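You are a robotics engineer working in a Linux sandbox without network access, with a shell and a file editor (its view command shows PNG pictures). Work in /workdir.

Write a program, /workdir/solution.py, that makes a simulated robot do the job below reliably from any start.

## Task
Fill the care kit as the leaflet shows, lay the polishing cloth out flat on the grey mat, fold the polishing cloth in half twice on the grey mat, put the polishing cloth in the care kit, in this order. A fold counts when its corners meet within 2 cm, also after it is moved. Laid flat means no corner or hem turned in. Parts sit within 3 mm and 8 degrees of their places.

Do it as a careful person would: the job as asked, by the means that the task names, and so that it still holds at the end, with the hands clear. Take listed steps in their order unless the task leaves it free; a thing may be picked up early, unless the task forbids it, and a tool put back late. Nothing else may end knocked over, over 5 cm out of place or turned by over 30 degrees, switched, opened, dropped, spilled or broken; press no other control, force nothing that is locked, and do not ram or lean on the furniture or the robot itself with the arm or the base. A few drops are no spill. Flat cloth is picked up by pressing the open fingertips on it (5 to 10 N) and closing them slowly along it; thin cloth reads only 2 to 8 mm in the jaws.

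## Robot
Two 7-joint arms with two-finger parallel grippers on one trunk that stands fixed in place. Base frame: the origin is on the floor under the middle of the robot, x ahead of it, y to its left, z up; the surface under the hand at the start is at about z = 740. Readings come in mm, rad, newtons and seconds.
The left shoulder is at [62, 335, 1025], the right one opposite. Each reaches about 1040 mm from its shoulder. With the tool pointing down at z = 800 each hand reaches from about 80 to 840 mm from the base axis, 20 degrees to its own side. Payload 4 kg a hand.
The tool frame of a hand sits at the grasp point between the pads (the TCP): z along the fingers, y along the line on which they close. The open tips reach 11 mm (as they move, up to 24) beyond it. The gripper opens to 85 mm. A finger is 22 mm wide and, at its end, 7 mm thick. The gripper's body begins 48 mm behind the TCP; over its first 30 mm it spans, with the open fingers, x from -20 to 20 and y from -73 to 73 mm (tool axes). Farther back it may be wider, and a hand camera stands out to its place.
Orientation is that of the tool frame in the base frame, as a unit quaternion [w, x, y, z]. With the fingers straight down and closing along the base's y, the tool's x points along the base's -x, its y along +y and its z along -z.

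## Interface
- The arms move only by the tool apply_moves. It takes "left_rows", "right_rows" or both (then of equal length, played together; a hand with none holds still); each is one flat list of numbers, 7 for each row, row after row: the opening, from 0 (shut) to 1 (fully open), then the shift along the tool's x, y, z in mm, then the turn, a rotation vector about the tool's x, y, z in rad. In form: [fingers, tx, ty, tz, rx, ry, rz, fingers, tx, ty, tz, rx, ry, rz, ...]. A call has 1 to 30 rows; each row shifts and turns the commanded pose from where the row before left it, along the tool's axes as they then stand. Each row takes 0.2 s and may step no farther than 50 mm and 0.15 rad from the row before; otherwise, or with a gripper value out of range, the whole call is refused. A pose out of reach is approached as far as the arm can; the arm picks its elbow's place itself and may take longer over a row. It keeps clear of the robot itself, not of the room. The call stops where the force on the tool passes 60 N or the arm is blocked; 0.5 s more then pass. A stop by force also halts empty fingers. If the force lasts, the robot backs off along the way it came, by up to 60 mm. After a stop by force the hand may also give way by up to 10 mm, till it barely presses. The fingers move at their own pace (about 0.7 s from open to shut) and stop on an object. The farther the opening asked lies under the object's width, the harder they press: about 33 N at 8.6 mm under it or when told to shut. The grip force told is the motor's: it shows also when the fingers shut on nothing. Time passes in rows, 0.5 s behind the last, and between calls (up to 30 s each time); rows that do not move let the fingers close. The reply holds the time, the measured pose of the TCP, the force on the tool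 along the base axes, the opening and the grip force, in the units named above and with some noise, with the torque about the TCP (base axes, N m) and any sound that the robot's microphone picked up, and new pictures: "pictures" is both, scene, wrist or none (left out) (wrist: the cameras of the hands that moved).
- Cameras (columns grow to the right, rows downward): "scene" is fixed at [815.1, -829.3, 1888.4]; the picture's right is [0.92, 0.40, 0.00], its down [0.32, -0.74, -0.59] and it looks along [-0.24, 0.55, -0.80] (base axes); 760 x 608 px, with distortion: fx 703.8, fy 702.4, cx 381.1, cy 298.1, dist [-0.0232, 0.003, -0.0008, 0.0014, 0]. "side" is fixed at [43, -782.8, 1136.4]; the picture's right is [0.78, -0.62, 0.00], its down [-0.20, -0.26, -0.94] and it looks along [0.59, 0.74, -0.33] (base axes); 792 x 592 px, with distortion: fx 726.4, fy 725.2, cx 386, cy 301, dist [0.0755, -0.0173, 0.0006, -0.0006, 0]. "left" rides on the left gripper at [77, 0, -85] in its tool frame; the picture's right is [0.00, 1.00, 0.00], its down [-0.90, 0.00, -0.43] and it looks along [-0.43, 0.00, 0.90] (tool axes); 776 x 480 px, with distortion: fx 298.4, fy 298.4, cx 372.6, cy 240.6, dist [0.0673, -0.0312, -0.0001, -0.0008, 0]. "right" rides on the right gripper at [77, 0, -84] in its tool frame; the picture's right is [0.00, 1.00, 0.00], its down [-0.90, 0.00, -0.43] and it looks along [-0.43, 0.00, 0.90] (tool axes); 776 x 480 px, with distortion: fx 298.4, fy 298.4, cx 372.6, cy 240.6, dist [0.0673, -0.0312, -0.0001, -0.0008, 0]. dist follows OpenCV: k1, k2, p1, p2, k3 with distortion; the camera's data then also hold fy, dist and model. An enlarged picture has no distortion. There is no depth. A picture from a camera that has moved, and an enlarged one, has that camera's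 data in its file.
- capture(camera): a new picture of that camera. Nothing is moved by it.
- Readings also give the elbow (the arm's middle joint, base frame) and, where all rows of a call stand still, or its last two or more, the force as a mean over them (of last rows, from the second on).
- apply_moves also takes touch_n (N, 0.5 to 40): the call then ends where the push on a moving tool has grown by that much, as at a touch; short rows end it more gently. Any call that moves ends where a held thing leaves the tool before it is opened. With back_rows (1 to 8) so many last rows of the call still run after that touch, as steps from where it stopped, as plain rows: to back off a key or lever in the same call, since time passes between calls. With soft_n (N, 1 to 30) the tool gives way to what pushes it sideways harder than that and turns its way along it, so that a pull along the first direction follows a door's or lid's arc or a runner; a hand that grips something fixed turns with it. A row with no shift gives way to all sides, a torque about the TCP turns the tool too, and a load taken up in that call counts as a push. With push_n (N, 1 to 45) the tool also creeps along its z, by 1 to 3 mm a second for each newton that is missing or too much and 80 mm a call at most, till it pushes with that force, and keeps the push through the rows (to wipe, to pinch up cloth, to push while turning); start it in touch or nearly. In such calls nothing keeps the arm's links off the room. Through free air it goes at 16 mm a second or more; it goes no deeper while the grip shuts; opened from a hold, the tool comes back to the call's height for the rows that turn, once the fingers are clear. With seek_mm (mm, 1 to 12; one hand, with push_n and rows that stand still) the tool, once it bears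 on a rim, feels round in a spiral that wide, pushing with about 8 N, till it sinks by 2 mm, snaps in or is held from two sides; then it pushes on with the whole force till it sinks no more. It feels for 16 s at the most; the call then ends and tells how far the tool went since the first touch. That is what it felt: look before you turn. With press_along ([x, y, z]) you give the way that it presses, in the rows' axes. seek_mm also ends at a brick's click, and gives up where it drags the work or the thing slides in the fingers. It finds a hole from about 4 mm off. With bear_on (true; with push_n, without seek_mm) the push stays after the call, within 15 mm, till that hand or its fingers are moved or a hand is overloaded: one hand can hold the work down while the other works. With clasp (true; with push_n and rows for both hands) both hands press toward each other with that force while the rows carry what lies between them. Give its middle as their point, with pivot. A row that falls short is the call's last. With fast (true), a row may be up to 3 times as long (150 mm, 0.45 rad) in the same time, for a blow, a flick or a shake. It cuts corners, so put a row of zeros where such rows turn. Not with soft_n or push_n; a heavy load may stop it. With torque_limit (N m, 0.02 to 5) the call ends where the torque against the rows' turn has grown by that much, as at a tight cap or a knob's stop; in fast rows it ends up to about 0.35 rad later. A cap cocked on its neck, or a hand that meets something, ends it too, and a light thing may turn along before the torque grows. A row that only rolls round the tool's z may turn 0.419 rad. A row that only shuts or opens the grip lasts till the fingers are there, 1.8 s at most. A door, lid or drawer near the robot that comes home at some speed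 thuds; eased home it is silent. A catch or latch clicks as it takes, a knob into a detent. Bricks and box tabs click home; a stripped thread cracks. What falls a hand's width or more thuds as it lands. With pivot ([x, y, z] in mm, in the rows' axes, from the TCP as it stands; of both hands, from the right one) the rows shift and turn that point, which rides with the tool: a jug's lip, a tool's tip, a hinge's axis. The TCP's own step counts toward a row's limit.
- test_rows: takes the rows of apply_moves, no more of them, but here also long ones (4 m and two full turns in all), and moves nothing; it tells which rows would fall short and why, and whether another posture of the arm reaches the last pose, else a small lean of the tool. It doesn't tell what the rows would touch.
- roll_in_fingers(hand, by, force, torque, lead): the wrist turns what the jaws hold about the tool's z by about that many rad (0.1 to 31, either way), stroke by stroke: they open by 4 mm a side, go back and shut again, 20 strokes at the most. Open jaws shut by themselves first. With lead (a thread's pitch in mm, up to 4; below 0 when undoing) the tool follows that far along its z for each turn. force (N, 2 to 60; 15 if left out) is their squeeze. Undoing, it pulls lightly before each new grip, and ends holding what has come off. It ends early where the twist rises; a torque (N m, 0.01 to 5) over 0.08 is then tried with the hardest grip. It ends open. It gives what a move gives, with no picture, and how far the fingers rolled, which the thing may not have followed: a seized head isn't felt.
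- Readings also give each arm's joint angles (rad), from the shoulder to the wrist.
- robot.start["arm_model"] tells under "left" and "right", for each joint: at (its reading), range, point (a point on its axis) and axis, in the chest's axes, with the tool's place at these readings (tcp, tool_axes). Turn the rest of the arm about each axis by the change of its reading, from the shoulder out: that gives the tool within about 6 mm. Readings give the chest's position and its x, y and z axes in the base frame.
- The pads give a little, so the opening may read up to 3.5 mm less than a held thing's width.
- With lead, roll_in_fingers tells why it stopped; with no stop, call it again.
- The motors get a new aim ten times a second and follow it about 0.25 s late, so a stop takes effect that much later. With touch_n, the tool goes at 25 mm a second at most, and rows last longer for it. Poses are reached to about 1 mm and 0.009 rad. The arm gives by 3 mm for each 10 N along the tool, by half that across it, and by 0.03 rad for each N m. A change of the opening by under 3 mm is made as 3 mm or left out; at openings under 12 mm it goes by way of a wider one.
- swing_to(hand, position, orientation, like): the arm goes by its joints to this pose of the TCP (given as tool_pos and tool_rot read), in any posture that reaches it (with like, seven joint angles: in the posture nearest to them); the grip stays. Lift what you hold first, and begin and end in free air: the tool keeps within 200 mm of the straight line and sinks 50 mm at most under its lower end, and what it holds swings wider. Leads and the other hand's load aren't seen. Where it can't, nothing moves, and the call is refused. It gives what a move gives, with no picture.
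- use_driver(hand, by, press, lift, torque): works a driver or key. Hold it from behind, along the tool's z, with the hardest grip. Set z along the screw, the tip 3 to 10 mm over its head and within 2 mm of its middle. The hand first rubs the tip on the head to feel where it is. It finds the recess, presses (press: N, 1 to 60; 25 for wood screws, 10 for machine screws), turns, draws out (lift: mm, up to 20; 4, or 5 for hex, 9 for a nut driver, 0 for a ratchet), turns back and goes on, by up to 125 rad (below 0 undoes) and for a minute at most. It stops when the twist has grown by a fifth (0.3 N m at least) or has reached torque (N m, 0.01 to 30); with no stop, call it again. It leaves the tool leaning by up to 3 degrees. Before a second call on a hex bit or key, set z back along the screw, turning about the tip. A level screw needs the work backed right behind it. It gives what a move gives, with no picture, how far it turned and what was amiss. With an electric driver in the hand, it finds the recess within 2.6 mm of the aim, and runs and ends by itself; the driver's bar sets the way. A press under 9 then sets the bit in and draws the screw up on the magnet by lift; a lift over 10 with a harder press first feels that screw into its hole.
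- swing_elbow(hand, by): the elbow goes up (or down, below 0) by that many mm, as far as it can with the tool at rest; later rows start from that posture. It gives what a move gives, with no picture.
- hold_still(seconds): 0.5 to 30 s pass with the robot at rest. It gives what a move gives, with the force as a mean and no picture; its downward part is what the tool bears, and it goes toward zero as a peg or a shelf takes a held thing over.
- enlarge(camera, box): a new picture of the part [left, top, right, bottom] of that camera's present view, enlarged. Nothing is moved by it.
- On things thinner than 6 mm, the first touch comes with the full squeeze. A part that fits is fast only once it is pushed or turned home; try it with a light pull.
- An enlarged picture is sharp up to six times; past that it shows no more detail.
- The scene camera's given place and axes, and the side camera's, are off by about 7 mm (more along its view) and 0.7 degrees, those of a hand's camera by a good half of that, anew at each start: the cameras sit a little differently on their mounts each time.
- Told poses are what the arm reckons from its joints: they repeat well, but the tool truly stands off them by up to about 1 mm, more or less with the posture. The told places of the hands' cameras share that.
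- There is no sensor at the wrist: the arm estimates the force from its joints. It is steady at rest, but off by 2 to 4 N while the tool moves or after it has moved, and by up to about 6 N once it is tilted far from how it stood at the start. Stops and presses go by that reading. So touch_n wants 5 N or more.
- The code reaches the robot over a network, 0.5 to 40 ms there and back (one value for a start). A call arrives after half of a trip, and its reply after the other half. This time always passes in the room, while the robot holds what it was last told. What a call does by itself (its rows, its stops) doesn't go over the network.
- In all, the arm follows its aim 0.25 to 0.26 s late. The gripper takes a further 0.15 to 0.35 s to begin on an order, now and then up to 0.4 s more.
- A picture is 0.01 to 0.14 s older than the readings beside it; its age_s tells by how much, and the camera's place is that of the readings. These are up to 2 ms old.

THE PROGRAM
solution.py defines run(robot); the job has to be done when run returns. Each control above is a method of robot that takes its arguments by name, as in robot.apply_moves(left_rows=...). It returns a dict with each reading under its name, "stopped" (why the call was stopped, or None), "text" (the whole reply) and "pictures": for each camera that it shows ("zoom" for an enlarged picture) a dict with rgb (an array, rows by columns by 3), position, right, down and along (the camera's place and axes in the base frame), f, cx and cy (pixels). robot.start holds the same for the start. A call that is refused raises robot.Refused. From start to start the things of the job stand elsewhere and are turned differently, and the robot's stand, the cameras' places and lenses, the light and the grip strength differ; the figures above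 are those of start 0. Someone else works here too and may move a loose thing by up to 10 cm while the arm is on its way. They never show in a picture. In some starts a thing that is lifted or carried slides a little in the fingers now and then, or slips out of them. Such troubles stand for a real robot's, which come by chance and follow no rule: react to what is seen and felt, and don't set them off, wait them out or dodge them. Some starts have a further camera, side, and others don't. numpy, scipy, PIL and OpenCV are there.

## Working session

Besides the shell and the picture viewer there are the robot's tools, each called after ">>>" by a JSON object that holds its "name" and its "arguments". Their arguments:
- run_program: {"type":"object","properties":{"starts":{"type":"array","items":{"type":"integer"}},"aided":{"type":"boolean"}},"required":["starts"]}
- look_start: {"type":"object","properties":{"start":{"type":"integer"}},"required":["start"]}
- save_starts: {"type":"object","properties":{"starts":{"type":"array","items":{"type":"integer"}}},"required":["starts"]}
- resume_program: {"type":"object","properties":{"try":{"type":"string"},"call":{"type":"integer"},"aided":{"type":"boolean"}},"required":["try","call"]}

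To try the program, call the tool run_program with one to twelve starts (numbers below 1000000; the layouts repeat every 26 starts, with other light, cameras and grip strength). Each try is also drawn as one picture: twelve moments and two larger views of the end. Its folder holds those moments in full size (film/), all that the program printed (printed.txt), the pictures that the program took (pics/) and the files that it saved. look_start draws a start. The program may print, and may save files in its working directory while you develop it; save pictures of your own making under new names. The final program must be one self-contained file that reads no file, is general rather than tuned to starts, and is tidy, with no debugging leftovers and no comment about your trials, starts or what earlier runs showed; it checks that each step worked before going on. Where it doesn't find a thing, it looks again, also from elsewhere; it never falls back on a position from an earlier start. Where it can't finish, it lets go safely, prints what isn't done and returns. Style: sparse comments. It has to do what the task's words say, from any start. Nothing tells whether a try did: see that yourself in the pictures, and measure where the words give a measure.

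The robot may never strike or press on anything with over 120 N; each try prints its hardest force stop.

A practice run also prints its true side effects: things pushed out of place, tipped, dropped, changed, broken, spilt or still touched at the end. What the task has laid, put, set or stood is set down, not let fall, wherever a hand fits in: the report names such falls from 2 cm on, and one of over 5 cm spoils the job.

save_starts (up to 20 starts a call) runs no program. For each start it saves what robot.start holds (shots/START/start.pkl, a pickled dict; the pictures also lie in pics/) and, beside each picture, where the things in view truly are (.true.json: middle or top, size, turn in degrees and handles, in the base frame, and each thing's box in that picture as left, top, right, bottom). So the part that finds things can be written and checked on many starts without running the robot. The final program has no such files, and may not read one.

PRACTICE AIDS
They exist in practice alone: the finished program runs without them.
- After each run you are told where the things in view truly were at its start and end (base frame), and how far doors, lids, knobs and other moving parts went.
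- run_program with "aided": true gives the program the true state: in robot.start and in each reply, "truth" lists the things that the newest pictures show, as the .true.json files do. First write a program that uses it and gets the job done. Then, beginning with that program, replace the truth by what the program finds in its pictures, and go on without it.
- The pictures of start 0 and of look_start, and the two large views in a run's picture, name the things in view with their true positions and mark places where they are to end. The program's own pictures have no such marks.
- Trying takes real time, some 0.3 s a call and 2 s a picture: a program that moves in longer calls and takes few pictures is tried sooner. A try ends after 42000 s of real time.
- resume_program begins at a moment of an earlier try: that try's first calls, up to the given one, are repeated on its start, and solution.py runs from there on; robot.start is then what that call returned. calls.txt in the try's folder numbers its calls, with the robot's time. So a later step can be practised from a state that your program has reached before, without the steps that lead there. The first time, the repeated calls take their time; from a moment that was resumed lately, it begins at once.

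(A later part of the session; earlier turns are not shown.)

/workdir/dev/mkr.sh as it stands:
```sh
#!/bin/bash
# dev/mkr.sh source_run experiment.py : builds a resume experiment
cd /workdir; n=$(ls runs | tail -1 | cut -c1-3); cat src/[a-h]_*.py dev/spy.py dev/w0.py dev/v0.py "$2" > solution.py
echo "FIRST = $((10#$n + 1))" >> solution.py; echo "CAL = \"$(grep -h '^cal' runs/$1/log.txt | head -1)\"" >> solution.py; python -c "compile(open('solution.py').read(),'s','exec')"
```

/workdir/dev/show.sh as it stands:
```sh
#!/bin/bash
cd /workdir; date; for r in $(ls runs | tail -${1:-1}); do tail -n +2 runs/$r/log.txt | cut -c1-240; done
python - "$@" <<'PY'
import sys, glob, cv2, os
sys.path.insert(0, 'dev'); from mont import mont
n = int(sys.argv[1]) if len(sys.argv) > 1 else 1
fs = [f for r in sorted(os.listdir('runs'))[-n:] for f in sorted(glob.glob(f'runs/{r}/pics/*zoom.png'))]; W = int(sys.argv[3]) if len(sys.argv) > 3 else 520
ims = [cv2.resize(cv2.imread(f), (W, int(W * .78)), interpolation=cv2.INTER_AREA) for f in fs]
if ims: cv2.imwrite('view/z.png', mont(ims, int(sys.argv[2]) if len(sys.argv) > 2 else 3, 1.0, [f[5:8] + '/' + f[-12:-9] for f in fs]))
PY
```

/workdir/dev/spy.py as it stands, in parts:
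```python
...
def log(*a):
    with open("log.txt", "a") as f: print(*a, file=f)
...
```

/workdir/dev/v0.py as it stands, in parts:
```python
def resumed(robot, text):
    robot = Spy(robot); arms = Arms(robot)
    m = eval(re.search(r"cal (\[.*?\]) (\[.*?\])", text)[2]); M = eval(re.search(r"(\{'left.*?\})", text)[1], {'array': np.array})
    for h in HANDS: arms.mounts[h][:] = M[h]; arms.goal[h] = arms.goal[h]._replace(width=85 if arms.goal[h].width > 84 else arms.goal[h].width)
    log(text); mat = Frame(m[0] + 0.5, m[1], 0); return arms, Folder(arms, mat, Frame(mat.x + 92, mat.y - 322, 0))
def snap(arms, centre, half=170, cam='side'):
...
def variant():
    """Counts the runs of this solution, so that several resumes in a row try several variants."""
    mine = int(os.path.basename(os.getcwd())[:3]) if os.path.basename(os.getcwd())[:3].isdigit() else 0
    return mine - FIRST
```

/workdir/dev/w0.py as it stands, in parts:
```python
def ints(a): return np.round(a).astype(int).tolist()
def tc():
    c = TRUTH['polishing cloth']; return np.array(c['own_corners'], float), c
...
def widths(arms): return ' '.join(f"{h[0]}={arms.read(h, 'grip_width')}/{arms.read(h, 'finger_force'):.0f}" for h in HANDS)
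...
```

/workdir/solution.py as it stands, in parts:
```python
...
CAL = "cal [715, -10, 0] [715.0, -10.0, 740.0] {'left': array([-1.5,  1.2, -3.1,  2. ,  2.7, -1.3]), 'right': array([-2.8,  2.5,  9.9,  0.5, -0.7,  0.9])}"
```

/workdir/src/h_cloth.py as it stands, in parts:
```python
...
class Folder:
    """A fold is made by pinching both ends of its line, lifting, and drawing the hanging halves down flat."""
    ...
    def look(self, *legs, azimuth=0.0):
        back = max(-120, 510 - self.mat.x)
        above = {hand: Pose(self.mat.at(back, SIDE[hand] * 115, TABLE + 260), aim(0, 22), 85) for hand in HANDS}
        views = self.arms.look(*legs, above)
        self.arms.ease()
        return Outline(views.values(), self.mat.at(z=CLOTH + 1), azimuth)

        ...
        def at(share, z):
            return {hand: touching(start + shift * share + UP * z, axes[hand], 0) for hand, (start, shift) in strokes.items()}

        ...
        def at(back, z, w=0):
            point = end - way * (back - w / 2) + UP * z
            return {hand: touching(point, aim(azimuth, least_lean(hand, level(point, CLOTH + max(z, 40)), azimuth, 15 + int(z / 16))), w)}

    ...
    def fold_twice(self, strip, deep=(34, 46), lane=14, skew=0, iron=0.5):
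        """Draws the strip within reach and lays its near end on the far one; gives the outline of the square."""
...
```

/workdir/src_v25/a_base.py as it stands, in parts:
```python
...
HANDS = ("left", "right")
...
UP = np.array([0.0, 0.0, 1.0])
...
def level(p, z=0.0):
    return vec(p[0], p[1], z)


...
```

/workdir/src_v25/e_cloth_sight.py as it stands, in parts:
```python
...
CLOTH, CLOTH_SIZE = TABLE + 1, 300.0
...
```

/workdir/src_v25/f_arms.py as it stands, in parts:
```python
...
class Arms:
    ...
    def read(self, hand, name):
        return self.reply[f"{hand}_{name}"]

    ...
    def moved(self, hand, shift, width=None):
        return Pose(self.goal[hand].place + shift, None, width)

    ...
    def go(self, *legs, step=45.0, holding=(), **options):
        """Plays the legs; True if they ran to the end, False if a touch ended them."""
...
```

```bash
cd /workdir; cat src/h_cloth.py
```

```text
# ---------------------------------------------------------------- handling the cloth

LEANING, UPRIGHT = {"left": 26, "right": 22}, {"left": 44, "right": 2}


def abreast(points, azimuth, tilt=0.0, width=0.0, leans=LEANING):
    """Both hands leaning toward each other, closing along the azimuth, tilted that way too."""
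    return {hand: touching(point, turn(heading(azimuth - 90), tilt) @ aim(azimuth - 90 * SIDE[hand], leans[hand]), width)
            for hand, point in points.items()}


def either_side(centre, azimuth, half):
    return {hand: centre + heading(azimuth + 90) * SIDE[hand] * half for hand in HANDS}


class Folder:
    """A fold is made by pinching both ends of its line, lifting, and drawing the hanging halves down flat."""

    CORNER_PINCH = 38

    def __init__(self, arms, mat, kit):
        self.arms, self.mat, self.kit = arms, mat, kit
        self.chance = np.random.default_rng(0)

    def look(self, *legs, azimuth=0.0):
        back = max(-120, 510 - self.mat.x)
        above = {hand: Pose(self.mat.at(back, SIDE[hand] * 115, TABLE + 260), aim(0, 22), 85) for hand in HANDS}
        views = self.arms.look(*legs, above)
        self.arms.ease()
        return Outline(views.values(), self.mat.at(z=CLOTH + 1), azimuth)

    def aside(self, hand):
        return {hand: Pose(self.mat.at(-110, SIDE[hand] * 430, TABLE + 260), aim(0, 20), 85)}

    def lifted(self, height, hands=HANDS):
        return {hand: self.arms.moved(hand, UP * height) for hand in hands}

    def pinch(self, grip, width, *approach, press=3.2, pace=6):
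        """Presses the open tips on the cloth and shuts them slowly; grip(height, opening) gives the poses."""
        arms, hands = self.arms, list(grip(0, 0))
        closing = np.linspace(width, 13, int((width - 13) / pace) + 1)[1:]
        arms.go(*approach, grip(14, width))
        arms.go(*(grip(z, width) for z in (5, 0, -press, -press)), *(grip(-press, w) for w in closing), grip(-2, 0), grip(-2, 0))
        return all(arms.holds(hand) for hand in hands)

    def plough(self, pins, azimuths, widths, thickness, leans):
        """Each hand's far finger pins the cloth while its near one slides along the mat and pushes the edge up against it."""
        most = max(widths.values())

        def grip(z, w):
            poses = {}
            for hand, pin in pins.items():
                own = min(w, widths[hand])
                tilt = math.degrees(math.asin(thickness / (max(own, 14) + 6)))
                poses.update(abreast({hand: pin - heading(azimuths[hand]) * own / 2 + UP * z}, azimuths[hand], tilt, own, leans))
            return poses

        beside = {hand: pose._replace(place=pose.place + heading(azimuths["left"] + 90) * SIDE[hand] * 30) for hand, pose in grip(110, most).items()}
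        if not self.pinch(grip, most, beside, grip(45, most), press=3, pace=4):
            raise Slipped("an edge was missed")

    def unpinch(self, grip, width):
        """Opens the tips on the cloth, which smooths the pleat out again."""
        openings = [0, 0, *np.linspace(0, width, int(width / 10) + 1)[1:], width, width]
        self.arms.go(*(grip(-1.4, w) for w in openings), *(grip(z, width) for z in (4, 13, 31)))

    # Laying flat

    def corner_grip(self, hand, tip, sense):
        """Pinch point, closing direction and tool axes at a tip, or None where the hand can't work."""
        edge = bearing(tip.inward) + 25 * sense
        point = tip.place + heading(edge) * 31.5 + heading(edge - 90 * sense) * 12
        x, y = self.mat.local(point)
        azimuth = wrap(edge + 90 * SIDE[hand])
        lean = least_lean(hand, point + UP * 40, azimuth, 20 if x > 110 else 10)
        axes = aim(azimuth, lean)
        if abs(azimuth) > 80 or lean > 50 or not (-215 < x < 175 and -175 < y < 330 and in_reach(hand, touching(point, axes))):
            return None
        return point, heading(edge), axes

    def best_edge(self, cloth):
        """The two tips most likely to be neighbouring corners that the hands can take side by side."""
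        best, tips = (4.0, None), cloth.tips()
        for first in tips:
            for last in tips:
                rim = len(cloth.between(first.index, last.index))
                way = last.place - first.place
                if not (rim < 345 and norm(way) > 190 and abs(way[1]) > 0.55 * norm(way)):
                    continue
                sense = int(np.sign(way[1]))
                ends = dict(zip(HANDS, (last, first)[::sense]))
                grips = {hand: self.corner_grip(hand, ends[hand], sense * SIDE[hand]) for hand in HANDS}
                passed = sum(tip.angle < 110 for tip in tips if 0 < (tip.index - first.index) % len(cloth.points) < rim - 1)
                doubt = (abs(rim - 290) / 25 + max(0, rim - norm(way) - 45) / 15 + abs(way[0]) / 150 + passed
                         + sum(max(0, abs(tip.angle - 90) - 8) for tip in ends.values()) / 20)
                if all(grips.values()) and doubt < best[0]:
                    best = doubt, grips
        return best[1]

    def spread(self, grips):
        """Lifts the cloth by one edge, pulls that taut and draws the cloth down over the mat."""
        arms, mat, width = self.arms, self.mat, self.CORNER_PINCH
        span = norm(grips["left"][0] - grips["right"][0])
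        drift = np.clip((span - 232) / 2 / width, 0, 0.5)

        def grip(z, w):
            return {hand: touching(point + edge * drift * (width - w) + UP * z, axes, w) for hand, (point, edge, axes) in grips.items()}

        def apart(x, z, half, lean=20, w=0):
            return {hand: touching(mat.at(x, SIDE[hand] * half, TABLE + z), aim(mat.yaw, lean), w) for hand in HANDS}

        if not self.pinch(grip, width, grip(100, width)):
            raise Slipped("a corner was missed")
        half = min(span / 2, 94)
        arms.go(self.lifted(40), apart(-70, 220, half - 4), apart(-170, 305, half), {**apart(-170, 305, half), "rows": 3}, holding=HANDS)
        slack = arms.tension()
        while half < 118 and arms.tension() - slack < 3:
            half += 3
            arms.go(apart(-170, 305, half), {**apart(-170, 305, half), "rows": 2}, holding=HANDS)
        lean = max(least_lean(hand, mat.at(120, SIDE[hand] * (half + 25), TABLE + 30), mat.yaw, 20) for hand in HANDS)
        arms.go(apart(-165, 275, half), apart(-60, 170, half), apart(40, 70, half), apart(95, 16, half, lean),
                {**apart(120, 6, half, lean), "step": 10}, step=35, holding=HANDS)
        self.unpinch(lambda z, w: apart(120, z, half + w / 2, lean, w), width + 12)

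    def stroke(self, strokes, depth=1.8):
        """Draws the shut fingertips over the cloth; strokes: hand -> (start, shift)."""
        axes = {hand: aim(0, max(least_lean(hand, point + UP * 30, 0, 12) for point in (start, start + shift)))
                for hand, (start, shift) in strokes.items()}
        rows = 3 + int(max(norm(shift) for _, shift in strokes.values()) / 10)

        def at(share, z):
            return {hand: touching(start + shift * share + UP * z, axes[hand], 0) for hand, (start, shift) in strokes.items()}

        self.arms.go(at(0, 25), {**at(0, -depth), "step": 9}, at(0, -depth), {**at(1, -depth), "rows": rows}, at(1, -depth),
                     {**at(1, 25), "step": 10})

    def tug(self, cloth, ahead):
        """Pulls the far (1) or near (-1) corners outward, each by what its two sides lack."""
        left, right = cloth.ends(ahead)
        across, lack = unit(left - right), max(0, CLOTH_SIZE + 1 - norm(left - right))
        out = np.cross(across, UP) * ahead
        self.stroke({hand: (corner - out * 9 - across * SIDE[hand] * 11,
                            across * SIDE[hand] * lack / 2 + out * np.clip(CLOTH_SIZE - 2 - length, 2, 24))
                     for hand, corner, length in zip(HANDS, (left, right), cloth.lengths[[0, 2]])})

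    def untuck(self, cloth, corner, on_top):
        """A corner turned under rolls out when the cloth over it is drawn inward; one turned over is drawn outward."""
        due, gap = cloth.missing(corner)
        hand = HANDS[corner > 1]
        self.stroke({hand: (due + gap * 1.7, -gap * 1.7) if on_top else (due + gap * 2 + unit(gap) * 20, gap * 2 + unit(gap) * 12)})

    def trail(self, hand):
        """Lets the cloth hang from one hand and draws it down along the mat's diagonal."""
        arms, other = self.arms, HANDS[hand == "left"]
        end, way = self.mat.at(105, SIDE[hand] * 115, CLOTH), heading(SIDE[hand] * 45)
        azimuth = -SIDE[hand] * 30

        def at(back, z, w=0):
            point = end - way * (back - w / 2) + UP * z
            return {hand: touching(point, aim(azimuth, least_lean(hand, level(point, CLOTH + max(z, 40)), azimuth, 15 + int(z / 16))), w)}

        high = max(arms.goal[hand].place[2], TABLE + 200)
        arms.go({other: Pose(level(arms.goal[other].place, high))}, self.aside(other))
        arms.go({hand: Pose(level(arms.goal[hand].place, high))}, at(340, 330), at(380, 410), {**at(380, 410), "rows": 3},
                at(250, 270), at(60, 65), at(20, 16), {**at(0, 5), "step": 10}, step=35, holding=[hand])
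        self.unpinch(lambda z, w: at(0, z, w), self.CORNER_PINCH + 8)

    def shake_out(self, cloth):
        """Hangs the cloth from one tip, which undoes its folds."""
        options = [(hand, grip) for tip in cloth.tips() for hand in HANDS for sense in (1, -1)
                   for grip in [self.corner_grip(hand, tip, sense)] if grip]
        x, y = self.kit.local(cloth.centre)
        if y < 115:
            hand, point = "right", self.kit.at(np.clip(x, -220, -85), np.clip(y, -55, 55), KIT_FLOOR + 2)
            axes = aim(self.kit.yaw, 10)
        elif options:
            hand, (point, _, axes) = options[self.chance.integers(len(options))]
        else:
            hand, point = "left", cloth.centre
            axes = aim(0, least_lean(hand, point + UP * 40, 0, 20))

        def grip(z, w):
            return {hand: touching(point + UP * z, axes, w)}

        width = self.CORNER_PINCH - self.chance.integers(12)
        self.arms.go(self.aside(HANDS[hand == "left"]))
        if not self.pinch(grip, width, grip(120, width)):
            raise Slipped("the cloth was missed")
        self.trail(hand)

    def put_down(self):
        """After a mishap: lays down whatever still hangs in a hand."""
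        arms = self.arms
        held = [hand for hand in HANDS if arms.goal[hand].width < 1 and arms.holds(hand)]
        arms.go({hand: Pose(width=20) for hand in HANDS if hand not in held[:1]}, {hand: Pose() for hand in HANDS})
        if held:
            self.trail(held[0])
        arms.go(self.lifted(60))

    def smooth(self, cloth):
        """Works the ripples and turned corners out of a cloth that lies open."""
        untucked = 0
        for _ in range(7):
            if not cloth.is_open() or abs(self.mat.local(cloth.corners)).max() > MAT_HALF + 10:
                break
            gaps = [norm(cloth.missing(corner)[1]) for corner in range(4)]
            blunt = [corner for corner in range(4) if gaps[corner] > 12 and not cloth.is_sharp(corner)]
            if blunt and cloth.area > 0.9 and cloth.lengths.min() > 255 and untucked < 3:
                self.untuck(cloth, blunt[0], untucked == 1)
                untucked += 1
            elif cloth.lengths[3] < 290:
                self.tug(cloth, 1)
            elif cloth.lengths[1] < 292:
                self.tug(cloth, -1)
            elif cloth.lengths.min() < 287:
                self.tug(cloth, 1 if self.mat.local(cloth.corners)[:, 0].min() < -172 else -1)
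            else:
                break
            cloth = self.look()
        return cloth

    def flatten(self, rounds=14):
        """Gives the outline of the cloth once it lies flat on the mat."""
        cloth, before = self.look(), 0.0
        for _ in range(rounds):
            try:
                grips = self.best_edge(cloth)
                if grips and (cloth.area > before + 0.04 or cloth.is_open()):
                    before = cloth.area
                    self.spread(grips)
                else:
                    before = 0.0
                    self.shake_out(cloth)
            except Slipped:
                before = 0.0
                self.put_down()
            cloth = self.smooth(self.look())
            if cloth.is_flat():
                return cloth
        raise Trouble("the cloth would not lie flat")

    # Folding

    def lay(self, grip, length, lead):
        """Draws the hanging fold down; grip(distance from the end, height, share of the way) gives the poses."""
        self.arms.go(grip(length + lead, length + 6, 0), grip(length + lead * 0.55, length - 16, 0.1), grip(length - 4, length - 26, 0.2),
                     grip(length / 2 + 2, 0.43 * length, 0.55), grip(15, 10, 1), {**grip(0, 4, 1), "step": 10}, step=20, holding=HANDS)

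        def opened(back, z):
            return {hand: pose._replace(width=14) for hand, pose in grip(back, z, 1).items()}

        self.arms.go({**opened(0, 8), "rows": 3}, {**opened(-34, 24), "step": 12}, opened(-20, 120))

    def lay_square(self, end, azimuth, half, length, lead, most_tilt, clearance):
        way = heading(azimuth)

        def tilts(centre):
            return [tilt for tilt in range(0, 56, 2) if all(
                in_reach(*item) for item in abreast(either_side(centre, azimuth, half), azimuth, tilt).items())] or [30]

        first = min(tilts(end + way * (length + lead) + UP * (length + clearance)))
        last = min(most_tilt, max(tilts(end - way * 34 + UP * 20)))

        def grip(back, z, share):
            return abreast(either_side(end + way * back + UP * z, azimuth, half), azimuth, first + (last - first) * share)

        self.arms.go(grip(length + lead, length + clearance, 0), step=30, holding=HANDS)
        self.lay(grip, length, lead)

    def fold_once(self, cloth, width=42, shift=0.0, taut=137.5):
        """Gives the outline of the strip."""
        arms, mat = self.arms, self.mat
        near, far = cloth.middle(1), cloth.middle(3)
        way = unit(far - near)
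        points = {hand: point + np.cross(way, UP) * shift for hand, point in zip(HANDS, (far - way * 13, near + way * 13))}
        lean = least_lean("left", points["left"] + UP * 100, bearing(way), 10)
        leans = {"left": lean, "right": max(5, lean - 22)}

        def grip(z, w):
            return {hand: touching(points[hand] + UP * z, aim(bearing(way), leans[hand]), w) for hand in HANDS}

        beside = {hand: pose._replace(place=pose.place + vec(0, SIDE[hand] * 100, 0)) for hand, pose in grip(140, width).items()}
        if not self.pinch(grip, width, beside, grip(60, width)):
            raise Slipped("an edge was missed")
        half, drag = min(taut, norm(points["left"] - points["right"]) / 2 + 3), -70
        end = vec(mat.x - 50, np.clip(70, mat.y - 5, mat.y + 120), CLOTH)
        tilts = {"left": (25, 42), "right": (0, 32)}

        def hang(back, z, share):
            return {hand: touching(point, turn(heading(drag - 90), np.interp(share, (0, 1), tilts[hand])) @ aim(drag + 90, leans[hand]))
                    for hand, point in either_side(end + heading(drag) * back + UP * z, drag, half).items()}

        arms.go(self.lifted(110), hang(182, 150, 0), step=35, holding=HANDS)
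        self.lay(hang, 132, 50)
        return self.look({hand: arms.moved(hand, vec(0, SIDE[hand] * 80, 40)) for hand in HANDS}, azimuth=drag + 90)

    def overhang(self, views, point, azimuth):
        """How far the strip reaches ahead of and behind a point on its open side."""
        chart = Chart(point + heading(azimuth + 90) * 8, (190, 26), 1.0, azimuth)
        rows = np.flatnonzero(cloth_mask(views, chart).sum(1) > 3)
        return (rows[-1] - 190, 190 - rows[0]) if len(rows) else (0, 0)

    def fold_twice(self, strip, deep=(34, 46), lane=14, skew=0, iron=0.5):
        """Draws the strip within reach and lays its near end on the far one; gives the outline of the square."""
        arms, mat = self.arms, self.mat
        point, along = strip.line(2)
        frame = Frame(*point[:2], bearing(along))
        x, y = frame.local(strip.points).T
        close = y[x < x.min() + 40]
        deep = dict(zip(HANDS, deep))
        lanes = {"left": close.max() - 17, "right": close.min() + lane}
        pins = {hand: frame.at(x[abs(y - lanes[hand]) < 8].min() + deep[hand], lanes[hand]) for hand in HANDS}
        widths = {"left": deep["left"] + 12, "right": deep["right"] / heading(skew)[0] + 12}
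        self.plough(pins, {"left": frame.yaw, "right": frame.yaw + skew}, widths, 2.0, UPRIGHT)
        views = arms.look({hand: arms.moved(hand, UP * 50 + along * 15) for hand in HANDS}, step=15, holding=HANDS, free=False)
        beneath = Chart(frame.at(x[y < close.min() + 60].min() + 26, close.min() + 45), (10, 35), 1.0, frame.yaw)
        self.note(f"beneath {cloth_mask(views.values(), beneath).mean():.2f}")

        end = Frame(min(680, mat.x + 60), np.clip(20, mat.y - 60, mat.y + 60) - 75, 0)
        lanes = {hand: lanes[hand] - close.min() for hand in HANDS}

        def at(x, z, share, width=0, ahead=0):
            """Both hands with the end's right corner due at x."""
            poses = {}
            for hand in HANDS:
                azimuth = end.yaw - skew * share * (hand == "right")
                point = end.at(x - deep[hand] * share, lanes[hand], CLOTH + z) + heading(azimuth) * ahead
                poses.update(abreast({hand: point}, azimuth, 0, width, UPRIGHT))
            return poses

        views = arms.look(at(-255, 75, -0.4), at(-205, 100, -0.2), at(-150, 112, 0), step=20, holding=HANDS, free=False)
        chart = Chart(end.at(0, 75, CLOTH + 1), (110, 150), 1.0)
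        points = chart.points[cloth_mask(views.values(), chart) > 0]
        tips = [points[np.argmax(points @ heading(SIDE[hand] * 45))] for hand in HANDS]
        end = Frame(*tips[1][:2], bearing(tips[0] - tips[1]) - 90)
        x, y = end.local(points).T
        end = Frame(*end.at(x[y < 30].max(), y[x > -30].min())[:2], end.yaw)
        self.note(f"tail {np.round(end)}")
        arms.go(at(-65, 60, 0.6), at(-12, 20, 1), {**at(3, 7, 1), "step": 8}, step=20, holding=HANDS)
        arms.go(*(at(3, 7, 1, w, w / 4) for w in (14, 28, 42, 56, 56, 56)))
        self.note("open")
        if iron:
            arms.go(at(3, 4 - iron, 1, 56, 14), {**at(3, 4 - iron, 1, 56, 88), "step": 10}, at(3, 12, 1, 56, 88))
        else:
            arms.go(at(3, 16, 1, 56, 14))
        return self.look({hand: arms.moved(hand, UP * 30) for hand in HANDS}, {hand: arms.moved(hand, vec(0, SIDE[hand] * 40, 90)) for hand in HANDS}, azimuth=end.yaw)

    def note(self, tag):
        pass

    def stow(self, square, pin=46, half=58):
        """Hangs the square from its folded edge, which holds all layers, and draws it down into the kit."""
        arms, kit = self.arms, self.kit
        point, across = square.line(1)
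        frame = Frame(*point[:2], bearing(across) + 90)
        x, y = frame.local(square.points).T
        centre = (y[x < pin].min() + y[x < pin].max()) / 2
        self.plough(either_side(frame.at(pin, centre), frame.yaw, half), dict.fromkeys(HANDS, frame.yaw), dict.fromkeys(HANDS, pin + 14), 4.2, LEANING)
        self.note("plough")
        length = CLOTH_SIZE / 2 - pin
        arms.go({hand: arms.moved(hand, heading(frame.yaw) * 40 + UP * (length + 42)) for hand in HANDS}, step=30, holding=HANDS)
        self.note("hang")
        self.lay_square(kit.at(-192, 0, KIT_FLOOR + 1), kit.yaw, half, length, 30, 28, 45)
        arms.go(self.lifted(60), {**self.aside("left"), "right": Pose(kit.at(-215, 0, TABLE + 200), aim(kit.yaw, 25), 85)})
        return Outline([arms.look({"right": Pose()})["right"]], kit.at(-150, 0, KIT_FLOOR + 4), kit.yaw)
```

```bash
cd /workdir; cat dev/spy.py dev/w0.py dev/w1.py dev/v0.py dev/e2.py; cat dev/rel.py; ls runs | tail -20
```

```text
# ---- development only
import os, pickle, time
TRUTH = {}
np.set_printoptions(precision=1, suppress=True, linewidth=200)
def log(*a):
    with open("log.txt", "a") as f: print(*a, file=f)
def startno(): return int(re.search(r"start(\d+)", os.getcwd())[1])
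def say(arms, tag, *hands):
    r = arms.reply
    log(f"[{arms.robot.n}] t={r['t']} {tag}", *[f"| {h[0]} p={r[h+'_tool_pos']} F={r[h+'_contact_force']} w={r[h+'_grip_width']} gf={r[h+'_finger_force']}" for h in hands])
def snap(arms, centre, half=170):
    c = arms.robot.start['pictures'].get('side')
    if c is None: return
    d = centre - c["position"]; z = d @ c["along"]; u, v = c["cx"] + c["f"] * d @ c["right"] / z, c["cy"] + c["f"] * d @ c["down"] / z
    k = half * c["f"] / z; H, W = c["rgb"].shape[:2]
    try: arms.robot.enlarge(camera='side', box=[int(max(0, u - k)), int(max(0, v - k * .78)), int(min(W, u + k)), int(min(H, v + k * .78))])
    except Exception as e: log('snap', e)
class Spy:
    def __init__(self, robot): self.robot, self.start, self.n, self.Refused = robot, robot.start, 0, robot.Refused; self.note(robot.start, 'start')
    def note(self, r, name):
        for t in r.get("truth") or []: TRUTH[t["name"] + ("_top" if "top" in t else "")] = t
        extra = [l[:260] for l in r["text"].split("\n") if not l.startswith(("left_", "right_", "chest", "t:")) and "joints allow" not in l and l.strip() and name not in ('start', 'enlarge', 'capture')]
        if extra: log(f"    <{self.n}>", *extra)
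        if r.get("pictures") and name != 'enlarge':
            slim = {k: v for k, v in r.items() if k != 'pictures'}
            slim['pictures'] = {c: {k: v for k, v in p.items() if k != 'rgb'} for c, p in r['pictures'].items()}
            pickle.dump((slim, dict(TRUTH)), open(f"r{self.n:03d}.pkl", "wb"))
    def __getattr__(self, name):
        def call(**kw):
            r = getattr(self.robot, name)(**kw); self.n += 1; self.note(r, name); return r
        return call
def ints(a): return np.round(a).astype(int).tolist()
def tc():
    c = TRUTH['polishing cloth']; return np.array(c['own_corners'], float), c
def cloth_truth():
    C, c = tc(); P = C[:, :2]
    return f"T {ints(P)} open={c['lies_open']} top={c['top_z']:.0f} max={max(norm(a - b) for a in P for b in P):.0f}"
def traced(cls, name, after=None):
    old = getattr(cls, name)
    def new(self, *a, **k):
        if after is None: log(f"[{self.arms.robot.n}] t={self.arms.reply['t']} {name}")
        r = old(self, *a, **k)
        if after: after(self, r, *a, **k)
        return r
    setattr(cls, name, new)
def widths(arms): return ' '.join(f"{h[0]}={arms.read(h, 'grip_width')}/{arms.read(h, 'finger_force'):.0f}" for h in HANDS)
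def seen(self, o, *a, **k): log(f"  [{self.arms.robot.n}] see A={o.area:.3f} L={ints(o.lengths)} tips={[int(t.angle) for t in o.tips()]}", cloth_truth())
for name in ('spread', 'tug', 'shake_out', 'put_down', 'fold_once', 'fold_twice', 'stow', 'flatten', 'untuck'): traced(Folder, name)
traced(Folder, 'look', seen); traced(Folder, 'stow', seen)
traced(Folder, 'pinch', lambda self, r, grip, width, *a, **k: log('   pinch', width, widths(self.arms)))
def over(self, r, views, point, az):
    d = (tc()[0] - point) @ heading(az); log('   overhang', ints(r), 'true far up/low', ints(d[[2, 3]]), 'near up/low', ints(-d[[1, 0]]))
traced(Folder, 'overhang', over)
def posture(self, r, *a, **k):
    log('   ease' if not a else '   swing', r, self.reply['t'], *[np.array(self.read(h, 'joint angles')) for h in HANDS])
_swing = Arms.swing
def swing(self, hand, pose):
    t, q = self.reply['t'], np.array(self.read(hand, 'joint angles')); r = _swing(self, hand, pose)
    log('   swing', hand[0], r, '%.1fs' % (self.reply['t'] - t), q, np.array(self.read(hand, 'joint angles'))); return r
Arms.swing = swing
def survey(arms):
    high = {h: Pose(vec(520, SIDE[h] * 230, TABLE + 330), aim(0, 28), 85) for h in HANDS}
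    for h in HANDS:
        if not arms.swing(h, high[h]): arms.go({h: Pose(level(arms.goal[h].place, TABLE + 320))}, *arms.facing(h, 0))
    views = arms.look(high)
    mat = find_mat(list(views.values())); kit = find_kit(views["right"], vec(700, -300, 0), (250, 250)); views = list(views.items())
    for az, y in ((-60, 40), (60, -20)):
        views += arms.look({"right": Pose(kit.at(-110, y, TABLE + 150), aim(az, 25)), "left": Pose(mat.at(-110, 200 + az, TABLE + 230), aim(-az, 25))}).items()
    mat, kit, e = calibrate(views, arms.mounts, mat, kit); log('cal', ints(mat), TRUTH['grey mat_top']['top'], arms.mounts)
    return mat, kit
def note(self, tag):
    log('   ', tag, widths(self.arms), 'ten %.1f' % self.arms.tension(), ints(tc()[0]))
    if tag == 'plough':
        self.arms.go({h: Pose() for h in HANDS}, pictures='wrist')
Folder.note = note
def run(robot):
    robot = Spy(robot); arms = Arms(robot); mat, kit = survey(arms); f = Folder(arms, mat, kit); k = STARTS.index(startno()) if startno() in STARTS else 0
    v1, v2 = [(dict(shift=3.5), dict(width=42)), (dict(shift=0), dict(width=42, bare=9)), (dict(shift=3.5, width=30), dict(width=50)), (dict(shift=0), dict(width=50, bare=9))][k % 4]
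    log(v1, v2)
    try:
        square = f.fold_twice(f.fold_once(f.flatten(1), **v1), **v2)
        if k >= 4: square = f.square_up(square)
        f.excess(square)
        f.stow(square)
    except Trouble as e:
        log('TROUBLE', repr(e)); say(arms, 'trouble', *HANDS); arms.go({h: Pose() for h in HANDS}, pictures='both')
STARTS = [156, 157, 158, 159, 160, 161, 162, 164, 167, 171, 175, 178]
def resumed(robot, text):
    robot = Spy(robot); arms = Arms(robot)
    m = eval(re.search(r"cal (\[.*?\]) (\[.*?\])", text)[2]); M = eval(re.search(r"(\{'left.*?\})", text)[1], {'array': np.array})
    for h in HANDS: arms.mounts[h][:] = M[h]; arms.goal[h] = arms.goal[h]._replace(width=85 if arms.goal[h].width > 84 else arms.goal[h].width)
    log(text); mat = Frame(m[0] + 0.5, m[1], 0); return arms, Folder(arms, mat, Frame(mat.x + 92, mat.y - 322, 0))
def snap(arms, centre, half=170, cam='side'):
    if cam not in CAMS:
        try: CAMS[cam] = arms.robot.capture(camera=cam)['pictures'][cam]
        except Exception: CAMS[cam] = None
    c = CAMS[cam]
    if c is None: return
    d = centre - c["position"]; z = d @ c["along"]; u, v = c["cx"] + c["f"] * d @ c["right"] / z, c["cy"] + c["f"] * d @ c["down"] / z
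    k = half * c["f"] / z; H, W = c["rgb"].shape[:2]
    arms.robot.enlarge(camera=cam, box=[int(max(0, u - k)), int(max(0, v - k * .78)), int(min(W, u + k)), int(min(H, v + k * .78))])
CAMS = {}
def variant():
    """Counts the runs of this solution, so that several resumes in a row try several variants."""
    mine = int(os.path.basename(os.getcwd())[:3]) if os.path.basename(os.getcwd())[:3].isdigit() else 0
    return mine - FIRST
def note(self, tag):
    self.arms.go({h: Pose() for h in HANDS}, pictures='wrist') if tag in ('open', 'plough', 'hang') else 0
    log('   ', tag, widths(self.arms), ints(tc()[0]))
Folder.note = note
def run(robot):
    arms, f = resumed(robot, CAL); log(os.getcwd(), variant()); mat = f.mat
    v1, v2 = [(dict(deep=(34, 46)), dict(pin=46)), (dict(deep=(30, 26), lane=26, skew=45), dict(pin=36))][variant() % 2]
    sq = f.fold_twice(f.look(azimuth=20), **v1); log(ints(tc()[0])); snap(arms, level(sq.centre, CLOTH + 20), 110)
    sq = f.stow(sq, **v2); log(ints(tc()[0])); snap(arms, level(sq.centre, CLOTH + 20), 130)
# corner offsets per stage:  python dev/rel.py 023
import sys,glob,re,numpy as np
for d in sorted(glob.glob(f'/workdir/runs/{sys.argv[1]}_*'),key=lambda s:int(s.split('start')[1])):
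    out=[];stage=''
    for l in open(d+'/log.txt'):
        m=re.match(r'\[\d+\] t=\S+ (\w+)$',l.strip())
        if m: stage=m[1]; continue
        if 'TROUBLE' in l: out.append(l.strip()[:70])
        m=re.search(r'see A=.*T (\[\[.*\]\])',l)
        if m and stage in('fold_once','fold_twice','stow','square_up'):
            C=np.array(eval(m[1])); D=np.linalg.norm(C[:,None]-C[None],axis=2)
            if D.max()<200:
                R=C-C.mean(0); out.append(f"{stage[-5:]} {D.max():.0f} "+' '.join(f"{x:+.0f},{y:+.0f}" for x,y in R))
            elif stage=='fold_once':
                out.append("once "+' '.join(f"{x:+d},{y:+d}" for x,y in (C[1]-C[0],C[2]-C[3])))
    print(d.split('start')[1],' | '.join(out))
024_start164
024_start167
024_start171
024_start175
024_start178
025_start157
026_start157
027_start157
028_start157
029_start157
030_start157
031_start157
032_start157
033_start157
034_start157
035_start157
036_start157
037_start157
038_start157
039_start157
```

```bash
cd /workdir; cat dev/z1.py; ls shots; ls shots/0 shots/0/pics; cat shots/0/pics/*scene.true.json | head -150
```

```text
# ---- parts (aided experiment)
Part = namedtuple("Part", "name radius height grip socket")
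PARTS = (Part("cleaner bottle", 14, 72, 30, 0), Part("polish tin", 22, 29, 21, 1), Part("black loupe", 16, 34, 21, 2), Part("link tube", 9, 58, 30, 3))
def grasp(part, foot, axes, width):
    return Pose(foot + UP * part.grip - axes[:, 2] * (tip_length(2 * part.radius) - 1), axes, width)
def where(part):
    t = TRUTH[part.name]; return level(t["centre"], t["foot_top_z"][0])
def take_azimuth(hand, part, foot, others):
    best = None
    radial = bearing(foot - SHOULDER[hand])
    for lean in ((25,) if hand == "right" else (20, 30, 40)):
        for az in radial + np.arange(-90, 91, 10):
            axes = aim(az, lean); pose = grasp(part, foot, axes, 0)
            if not (in_reach(hand, pose) and in_reach(hand, pose._replace(place=pose.place + UP * 90))): continue
            room = 99
            for q, o in others:
                d = level(o - foot); along, across = d @ heading(az), abs(d @ heading(az + 90))
                wide = part.radius + (40 if q.height > part.grip + 25 else 20)
                back = 20 + max(0, q.height - part.grip) * math.tan(math.radians(lean))
                room = min(room, math.hypot(max(0, across - wide), max(0, along - 16, -along - back)) - q.radius)
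            score = min(room, 25) - 0.05 * abs(az - radial) - 0.3 * lean
            if best is None or score > best[0]: best = score, axes, room
    return best
def pick(arms, hand, part, axes):
    ahead = unit(level(axes[:, 0])); wide = 2 * part.radius + 16
    foot = where(part); pose = grasp(part, foot, axes, wide)
    high = Pose(level(pose.place - ahead * 75, TABLE + 135), axes, 85)
    arms.look({hand: Pose(level(arms.goal[hand].place, max(arms.goal[hand].place[2], TABLE + 135)))}, {hand: high}); say(arms, 'lookA', hand)
    for i in range(3):
        foot = where(part); pose = grasp(part, foot, axes, wide)
        arms.look({hand: Pose(level(pose.place - ahead * 15, TABLE + 115), axes, 85)})
        if norm(where(part) - foot) < 4: break
        log('MOVED', part.name, foot, where(part))
    arms.go({hand: pose._replace(place=level(pose.place, TABLE + part.height + 32))}, {hand: pose, "step": 15}, {hand: Pose()}); say(arms, 'down', hand)
    arms.go({hand: Pose(width=2 * part.radius + 3)}, {hand: Pose(width=2 * part.radius - 7), "rows": 2}, {hand: Pose(), "rows": 2}); say(arms, 'shut', hand)
    log('  ', part.name, foot, TRUTH[part.name]['centre'])
def carry(arms, hand, part, foot, axes, height):
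    end = grasp(part, level(foot, TABLE + height), axes, None)
    return arms.look({hand: Pose(level(arms.goal[hand].place, end.place[2])), "step": 20}, {hand: end}, step=30, holding=[hand])
def let_go(arms, hand, part):
    arms.go({hand: Pose(width=2 * part.radius + 9), "rows": 2}, {hand: Pose(), "rows": 2}, {hand: arms.moved(hand, UP * 30), "step": 15}, {hand: Pose(level(arms.goal[hand].place, TABLE + 135))})
def fill(arms, mat, kit):
    todo = list(PARTS); rest = {"left": Pose(mat.at(-150, 400, TABLE + 230), aim(0, 25), 85), "right": Pose(mat.at(-120, -200, TABLE + 220), aim(20, 25), 85)}
    for part in PARTS:
        others = [(q, where(q)) for q in todo if q is not part]
        plan = take_azimuth("right", part, where(part), others)
        if plan is None or plan[2] < 8:
            plan = take_azimuth("left", part, where(part), others); log('left plan', plan[0], plan[2])
            pick(arms, "left", part, plan[1])
            spot = level(mat.at(-130, 170), TABLE)
            C = np.array(TRUTH['polishing cloth']['own_corners'])
            carry(arms, "left", part, spot, aim(0, -math.degrees(math.asin(-plan[1][2, 0]))), 70 if others else 15)
            arms.go({"left": Pose(grasp(part, spot + UP * 8, arms.goal["left"].axes, None).place), "step": 25}, holding=["left"])
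            arms.go({"left": arms.moved("left", -UP * 10), "step": 5}, touch_n=6); say(arms, 'set', "left")
            let_go(arms, "left", part); arms.look({"left": rest["left"]}); log('  relay', spot, TRUTH[part.name])
            plan = take_azimuth("right", part, where(part), others)
        else: arms.go({"left": rest["left"]})
        pick(arms, "right", part, plan[1])
        axes = aim(50 + kit.yaw, 25); x, y, _ = SOCKETS[part.socket]; goal = kit.at(x, y, INSERT_TOP)
        high = 70 if others else 45
        carry(arms, "right", part, kit.at(-70, y), axes, high); log('  held', TRUTH[part.name], arms.goal["right"].place)
        arms.go({"right": grasp(part, kit.at(-70, y, INSERT_TOP + 12), axes, None)}, {"right": grasp(part, goal + UP * 12, axes, None)}, step=20, holding=["right"])
        arms.look({"right": grasp(part, goal + UP * 2.5, axes, None), "step": 6}, holding=["right"]); say(arms, 'over', "right")
        log('  over', goal, TRUTH[part.name]['centre'], TRUTH[part.name]['tilt'])
        arms.go({"right": Pose(), "rows": 8}, push_n=9, seek_mm=4, press_along=[float(v) for v in axes.T @ -UP]); say(arms, 'seek', "right")
        log('  depth', arms.pose("right").place - grasp(part, level(goal, KIT_FLOOR), axes, None).place)
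        let_go(arms, "right", part); arms.look({"right": rest["right"]._replace(place=kit.at(-90, 0, TABLE + 150))}); log('  IN', goal, TRUTH[part.name])
        todo.remove(part)
0
1
10
11
12
13
14
15
16
17
18
19
2
20
21
22
23
24
25
26
27
28
29
3
30
31
32
33
34
35
36
37
38
39
4
5
6
7
8
9
shots/0:
pics
start.pkl

shots/0/pics:
000_left.json
000_left.png
000_left.true.json
000_right.json
000_right.png
000_right.true.json
000_scene.json
000_scene.png
000_scene.true.json
000_side.json
000_side.png
000_side.true.json
{"time_s": 0.0, "things": [{"name": "link tube", "centre": [605.0, 358.0, 769.0], "size": [18.0, 18.0, 58.0], "yaw": -48.0, "tilt": 0, "foot_top_z": [740.0, 798.0], "box": [503, 162, 515, 185]}, {"name": "cleaner bottle", "centre": [671.0, 206.0, 776.0], "size": [28.0, 28.0, 72.0], "yaw": 177.0, "tilt": 0, "foot_top_z": [740.0, 812.0], "box": [508, 212, 525, 242]}, {"name": "polish tin", "centre": [589.0, 259.0, 754.0], "size": [44.0, 44.0, 29.0], "yaw": 154.0, "tilt": 0, "foot_top_z": [740.0, 769.0], "box": [477, 193, 498, 217]}, {"name": "black loupe", "centre": [766.0, 289.0, 757.0], "size": [32.0, 32.0, 34.0], "yaw": -10.0, "tilt": 0, "foot_top_z": [740.0, 774.0], "box": [561, 208, 577, 229]}, {"name": "polishing cloth", "centre": [627.0, -71.0, 748.0], "corners": [[772.0, -53.0, 746.0], [728.0, 84.0, 742.0], [457.0, -130.0, 749.0], [501.0, -171.0, 744.0]], "top_z": 772.0, "own_corners": [[506.0, -50.0, 741.0], [457.0, -130.0, 749.0], [724.0, -157.0, 741.0], [728.0, 84.0, 742.0]], "lies_open": 0.44, "box": [361, 286, 532, 380]}, {"name": "grey mat", "top": [615.0, -60.0, 740.0], "size": [400.0, 400.0], "yaw": -90.0}, {"name": "care kit", "top": [557.0, -382.0, 745.0], "size": [216.0, 220.0], "yaw": -90.0}, {"name": "care kit", "centre": [595.0, -382.0, 753.0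], "size": [228.0, 308.0, 26.0], "yaw": -90.0, "tilt": 0, "foot_top_z": [740.0, 766.0], "box": [262, 370, 479, 554]}, {"name": "care kit leaflet", "centre": [884.0, -69.0, 873.0], "size": [420.0, 193.0, 265.0], "yaw": -89.0, "tilt": 0, "foot_top_z": [740.0, 1005.0], "box": [500, 206, 673, 490]}]}
```

View /workdir/start0/pics/000_scene.png

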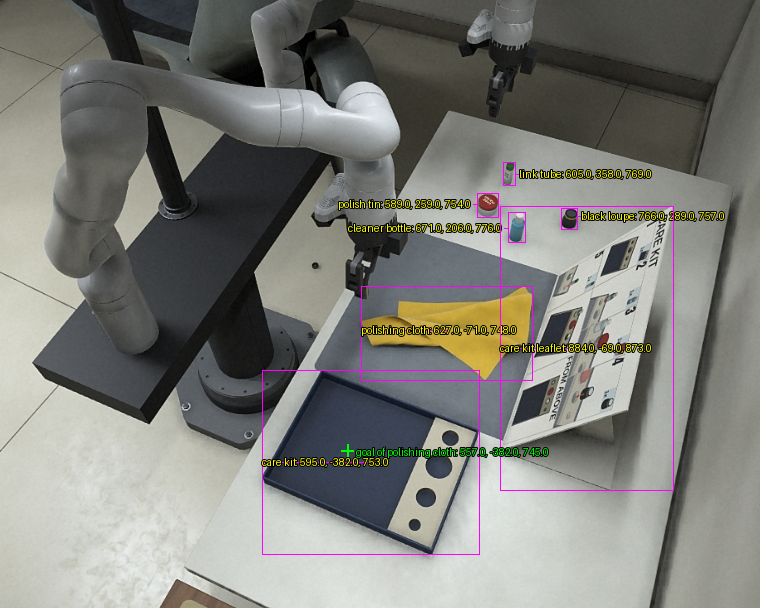

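```bash
cd /workdir; dev/show.sh 2 2 600; ls runs/038_start157 runs/038_start157/pics; cat runs/038_start157/calls.txt | tail -30 | cut -c1-160
```

```text
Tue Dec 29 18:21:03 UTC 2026
/workdir/runs/038_start157 0
  [1] see A=0.488 L=[300, 149, 298, 144] tips=[85, 100, 96, 95] T [[563, -110], [563, -107], [844, -2], [842, -5]] open=0.51 top=752 max=301
[1] t=108.4 fold_twice
   pinch 58.0 l=3.5/4 r=6.1/6
    beneath 0.00 l=3.2/4 r=3.2/26 [[620, -91, 788], [619, -88, 790], [842, -3, 744], [841, -5, 741]]
    tail [680. -52.  -2.] l=3.2/4 r=3.2/26 [[530, -57, 853], [529, -53, 855], [682, -48, 744], [680, -49, 741]]
    open l=56.0/0 r=56.0/0 [[653, -53, 762], [663, -50, 765], [683, -48, 745], [681, -49, 741]]
  [10] see A=0.259 L=[154, 147, 150, 147] tips=[108, 93, 99, 112] T [[706, -54], [711, -54], [684, -49], [681, -49]] open=0.27 top=759 max=30
[[706, -54, 759], [711, -54, 741], [684, -49, 743], [681, -49, 741]]
[12] t=135.3 stow
   pinch 60 l=7.7/11 r=4.0/27
    plough l=7.7/12 r=4.0/26 [[711, -58, 756], [717, -52, 742], [689, -49, 743], [686, -50, 741]]
    hang l=7.7/11 r=4.0/26 [[645, -61, 774], [636, -56, 769], [633, -50, 794], [628, -50, 797]]
  [22] see A=0.248 L=[141, 155, 143, 154] tips=[98, 76, 95, 110] T [[730, -407], [733, -404], [706, -406], [702, -405]] open=0.25 top=769 max=31
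[[730, -407, 759], [733, -404, 746], [706, -406, 749], [702, -405, 746]]
/workdir/runs/039_start157 1
  [1] see A=0.488 L=[300, 149, 298, 144] tips=[85, 99, 96, 95] T [[563, -110], [563, -107], [844, -2], [842, -5]] open=0.51 top=752 max=301
[1] t=108.4 fold_twice
   pinch 48.76955262170047 l=3.5/5 r=1.9/26
    beneath 0.00 l=2.9/4 r=1.9/26 [[592, -69, 793], [593, -70, 794], [841, 1, 744], [838, -2, 741]]
    tail [682. -51.  -3.] l=2.9/3 r=1.9/26 [[530, -25, 857], [530, -26, 858], [684, -46, 743], [681, -48, 741]]
    open l=56.8/0 r=56.0/0 [[672, -28, 756], [670, -30, 754], [685, -47, 746], [681, -49, 741]]
   swing l True 8.6s [ 1.2  0.7  1.2  1.5  2.5 -1.  -3.1] [ 0.   0.6 -0.7  1.5  0.7  1.  -1. ]
  [11] see A=0.246 L=[134, 148, 146, 140] tips=[107, 112, 122, 114] T [[713, -46], [707, -50], [689, -49], [683, -49]] open=0.26 top=762 max=30
[[713, -46, 750], [707, -50, 749], [689, -49, 743], [683, -49, 741]]
[13] t=143.9 stow
   pinch 50 l=6.1/11 r=8.3/13
    plough l=6.1/11 r=8.3/13 [[721, -48, 751], [720, -45, 747], [701, -46, 742], [696, -47, 741]]
    hang l=3.2/26 r=8.0/12 [[659, -29, 769], [654, -21, 770], [636, -16, 774], [617, -12, 776]]
  [23] see A=0.249 L=[132, 155, 149, 154] tips=[106, 87, 109, 108] T [[745, -398], [742, -395], [733, -397], [731, -395]] open=0.25 top=771 max=14
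[[745, -398, 758], [742, -395, 752], [733, -397, 747], [731, -395, 746]]
runs/038_start157:
calls.txt
film
film.png
log.txt
pics
printed.txt
r000.pkl
r001.pkl
r004.pkl
r005.pkl
r008.pkl
r010.pkl
r011.pkl
r015.pkl
r017.pkl
r022.pkl
solution.py

runs/038_start157/pics:
042_left.json
042_left.png
042_right.json
042_right.png
043_left.json
043_left.png
043_right.json
043_right.png
047_left.json
047_left.png
047_right.json
047_right.png
049_left.json
049_left.png
049_right.json
049_right.png
053_left.json
053_left.png
053_right.json
053_right.png
055_left.json
055_left.png
055_right.json
055_right.png
057_side.json
057_side.png
058_zoom.json
058_zoom.png
062_left.json
062_left.png
062_right.json
062_right.png
064_left.json
064_left.png
064_right.json
064_right.png
071_right.json
071_right.png
072_zoom.json
072_zoom.png
21 78.0 s apply_moves
22 81.3 s apply_moves
23 94.8 s apply_moves
24 97.2 s apply_moves
25 102.2 s apply_moves
26 104.7 s apply_moves
27 107.5 s apply_moves
28 108.4 s apply_moves
29 113.7 s apply_moves
30 117.6 s apply_moves
31 119.9 s apply_moves
32 123.7 s apply_moves
33 126.6 s apply_moves
34 128.3 s apply_moves
35 129.0 s apply_moves
36 131.5 s apply_moves
37 135.3 s apply_moves
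38 135.7 s capture
39 135.7 s enlarge
40 140.0 s apply_moves
41 143.9 s apply_moves
42 144.6 s apply_moves
43 146.3 s apply_moves
44 147.1 s apply_moves
45 150.4 s apply_moves
46 153.7 s apply_moves
47 157.0 s apply_moves
48 161.8 s apply_moves
49 163.5 s apply_moves
50 163.8 s enlarge
```

```bash
cd /workdir; python - <<'E'
import re
s=open('src/h_cloth.py').read()
s=s.replace("lane=14, skew=0, iron=0.5):","lane=14, skew=0, iron=0.5, stop=3, sweep=88):")
old=s[s.index("        arms.go(at(-65, 60, 0.6)"):s.index("        return self.look({hand: arms.moved(hand, UP * 30)")]
new='''        arms.go(at(stop - 68, 60, 0.6), at(stop - 15, 20, 1), {**at(stop, 7, 1), "step": 8}, step=20, holding=HANDS)
        arms.go(*(at(stop, 7, 1, w, w / 4) for w in (14, 28, 42, 56, 56, 56)))
        self.note("open")
        arms.go(at(stop, 4 - iron, 1, 56, 14), {**at(stop, 4 - iron, 1, 56, sweep), "step": 10}, at(stop, 12, 1, 56, sweep))
'''
s=s.replace(old,new); open('src/h_cloth.py','w').write(s)
E
cat > dev/e2.py <<'E'
def note(self, tag):
    log('   ', tag, widths(self.arms), ints(tc()[0]))
Folder.note = note
def run(robot):
    arms, f = resumed(robot, CAL); log(os.getcwd(), variant()); mat = f.mat
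    v1 = [dict(sweep=58), dict(stop=-20), dict(iron=-1.5, stop=-3)][variant() % 3]; log(v1)
    sq = f.fold_twice(f.look(azimuth=20), **v1); log(ints(tc()[0])); snap(arms, level(sq.centre, CLOTH + 20), 110)
E
dev/mkr.sh 024_start157 dev/e2.py
```

```text
(no output)
```

>>> {"name": "resume_program", "arguments": {"try": "024_start157", "call": 27, "aided": true}}

```text
start 157: the program ran to its end; ended at 142 s after 12 calls; force stops 0; side effects: none; picture: runs/040_start157/film.png
truly, at the start (base frame, mm): link tube middle [663.0, 289.0, 769.0], turned 45.0 degrees; cleaner bottle middle [741.0, 306.0, 776.0], turned 0.0 degrees; polish tin middle [769.0, 427.0, 754.0], turned 79.0 degrees; black loupe middle [667.0, 229.0, 757.0], turned 131.0 degrees; polishing cloth middle [710.0, -27.0, 748.0], its own corners [[600.0, 24.0, 741.0], [531.0, -37.0, 748.0], [783.0, -134.0, 741.0], [853.0, 94.0, 741.0]], 44% lying open; grey mat top [715.0, -10.0, 740.0], turned -90.0 degrees; care kit top [657.0, -332.0, 745.0], turned -90.0 degrees
truly, at the end (base frame, mm): link tube middle [663.0, 289.0, 769.0], turned 45.0 degrees; cleaner bottle middle [741.0, 306.0, 776.0], turned 0.0 degrees; polish tin middle [769.0, 427.0, 754.0], turned 79.0 degrees; black loupe middle [667.0, 229.0, 757.0], turned 131.0 degrees; polishing cloth middle [610.0, 24.0, 744.0], its own corners [[670.0, -45.0, 765.0], [686.0, -42.0, 747.0], [683.0, -48.0, 745.0], [680.0, -49.0, 741.0]], 26% lying open; grey mat top [715.0, -10.0, 740.0], turned -90.0 degrees; care kit top [657.0, -332.0, 745.0], turned -90.0 degrees; care kit middle [695.0, -332.0, 753.0], turned -90.0 degrees
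```

>>> {"name": "resume_program", "arguments": {"try": "024_start157", "call": 27, "aided": true}}

```text
start 157: the program ran to its end; ended at 134 s after 11 calls; force stops 0; side effects: none; picture: runs/041_start157/film.png
truly, at the start (base frame, mm): link tube middle [663.0, 289.0, 769.0], turned 45.0 degrees; cleaner bottle middle [741.0, 306.0, 776.0], turned 0.0 degrees; polish tin middle [769.0, 427.0, 754.0], turned 79.0 degrees; black loupe middle [667.0, 229.0, 757.0], turned 131.0 degrees; polishing cloth middle [710.0, -27.0, 748.0], its own corners [[600.0, 24.0, 741.0], [531.0, -37.0, 748.0], [783.0, -134.0, 741.0], [853.0, 94.0, 741.0]], 44% lying open; grey mat top [715.0, -10.0, 740.0], turned -90.0 degrees; care kit top [657.0, -332.0, 745.0], turned -90.0 degrees
truly, at the end (base frame, mm): link tube middle [663.0, 289.0, 769.0], turned 45.0 degrees; cleaner bottle middle [741.0, 306.0, 776.0], turned 0.0 degrees; polish tin middle [769.0, 427.0, 754.0], turned 79.0 degrees; black loupe middle [667.0, 229.0, 757.0], turned 131.0 degrees; polishing cloth middle [605.0, 28.0, 744.0], its own corners [[672.0, -44.0, 753.0], [667.0, -42.0, 745.0], [685.0, -48.0, 745.0], [678.0, -49.0, 741.0]], 27% lying open; grey mat top [715.0, -10.0, 740.0], turned -90.0 degrees; care kit top [657.0, -332.0, 745.0], turned -90.0 degrees; care kit middle [695.0, -332.0, 753.0], turned -90.0 degrees
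```

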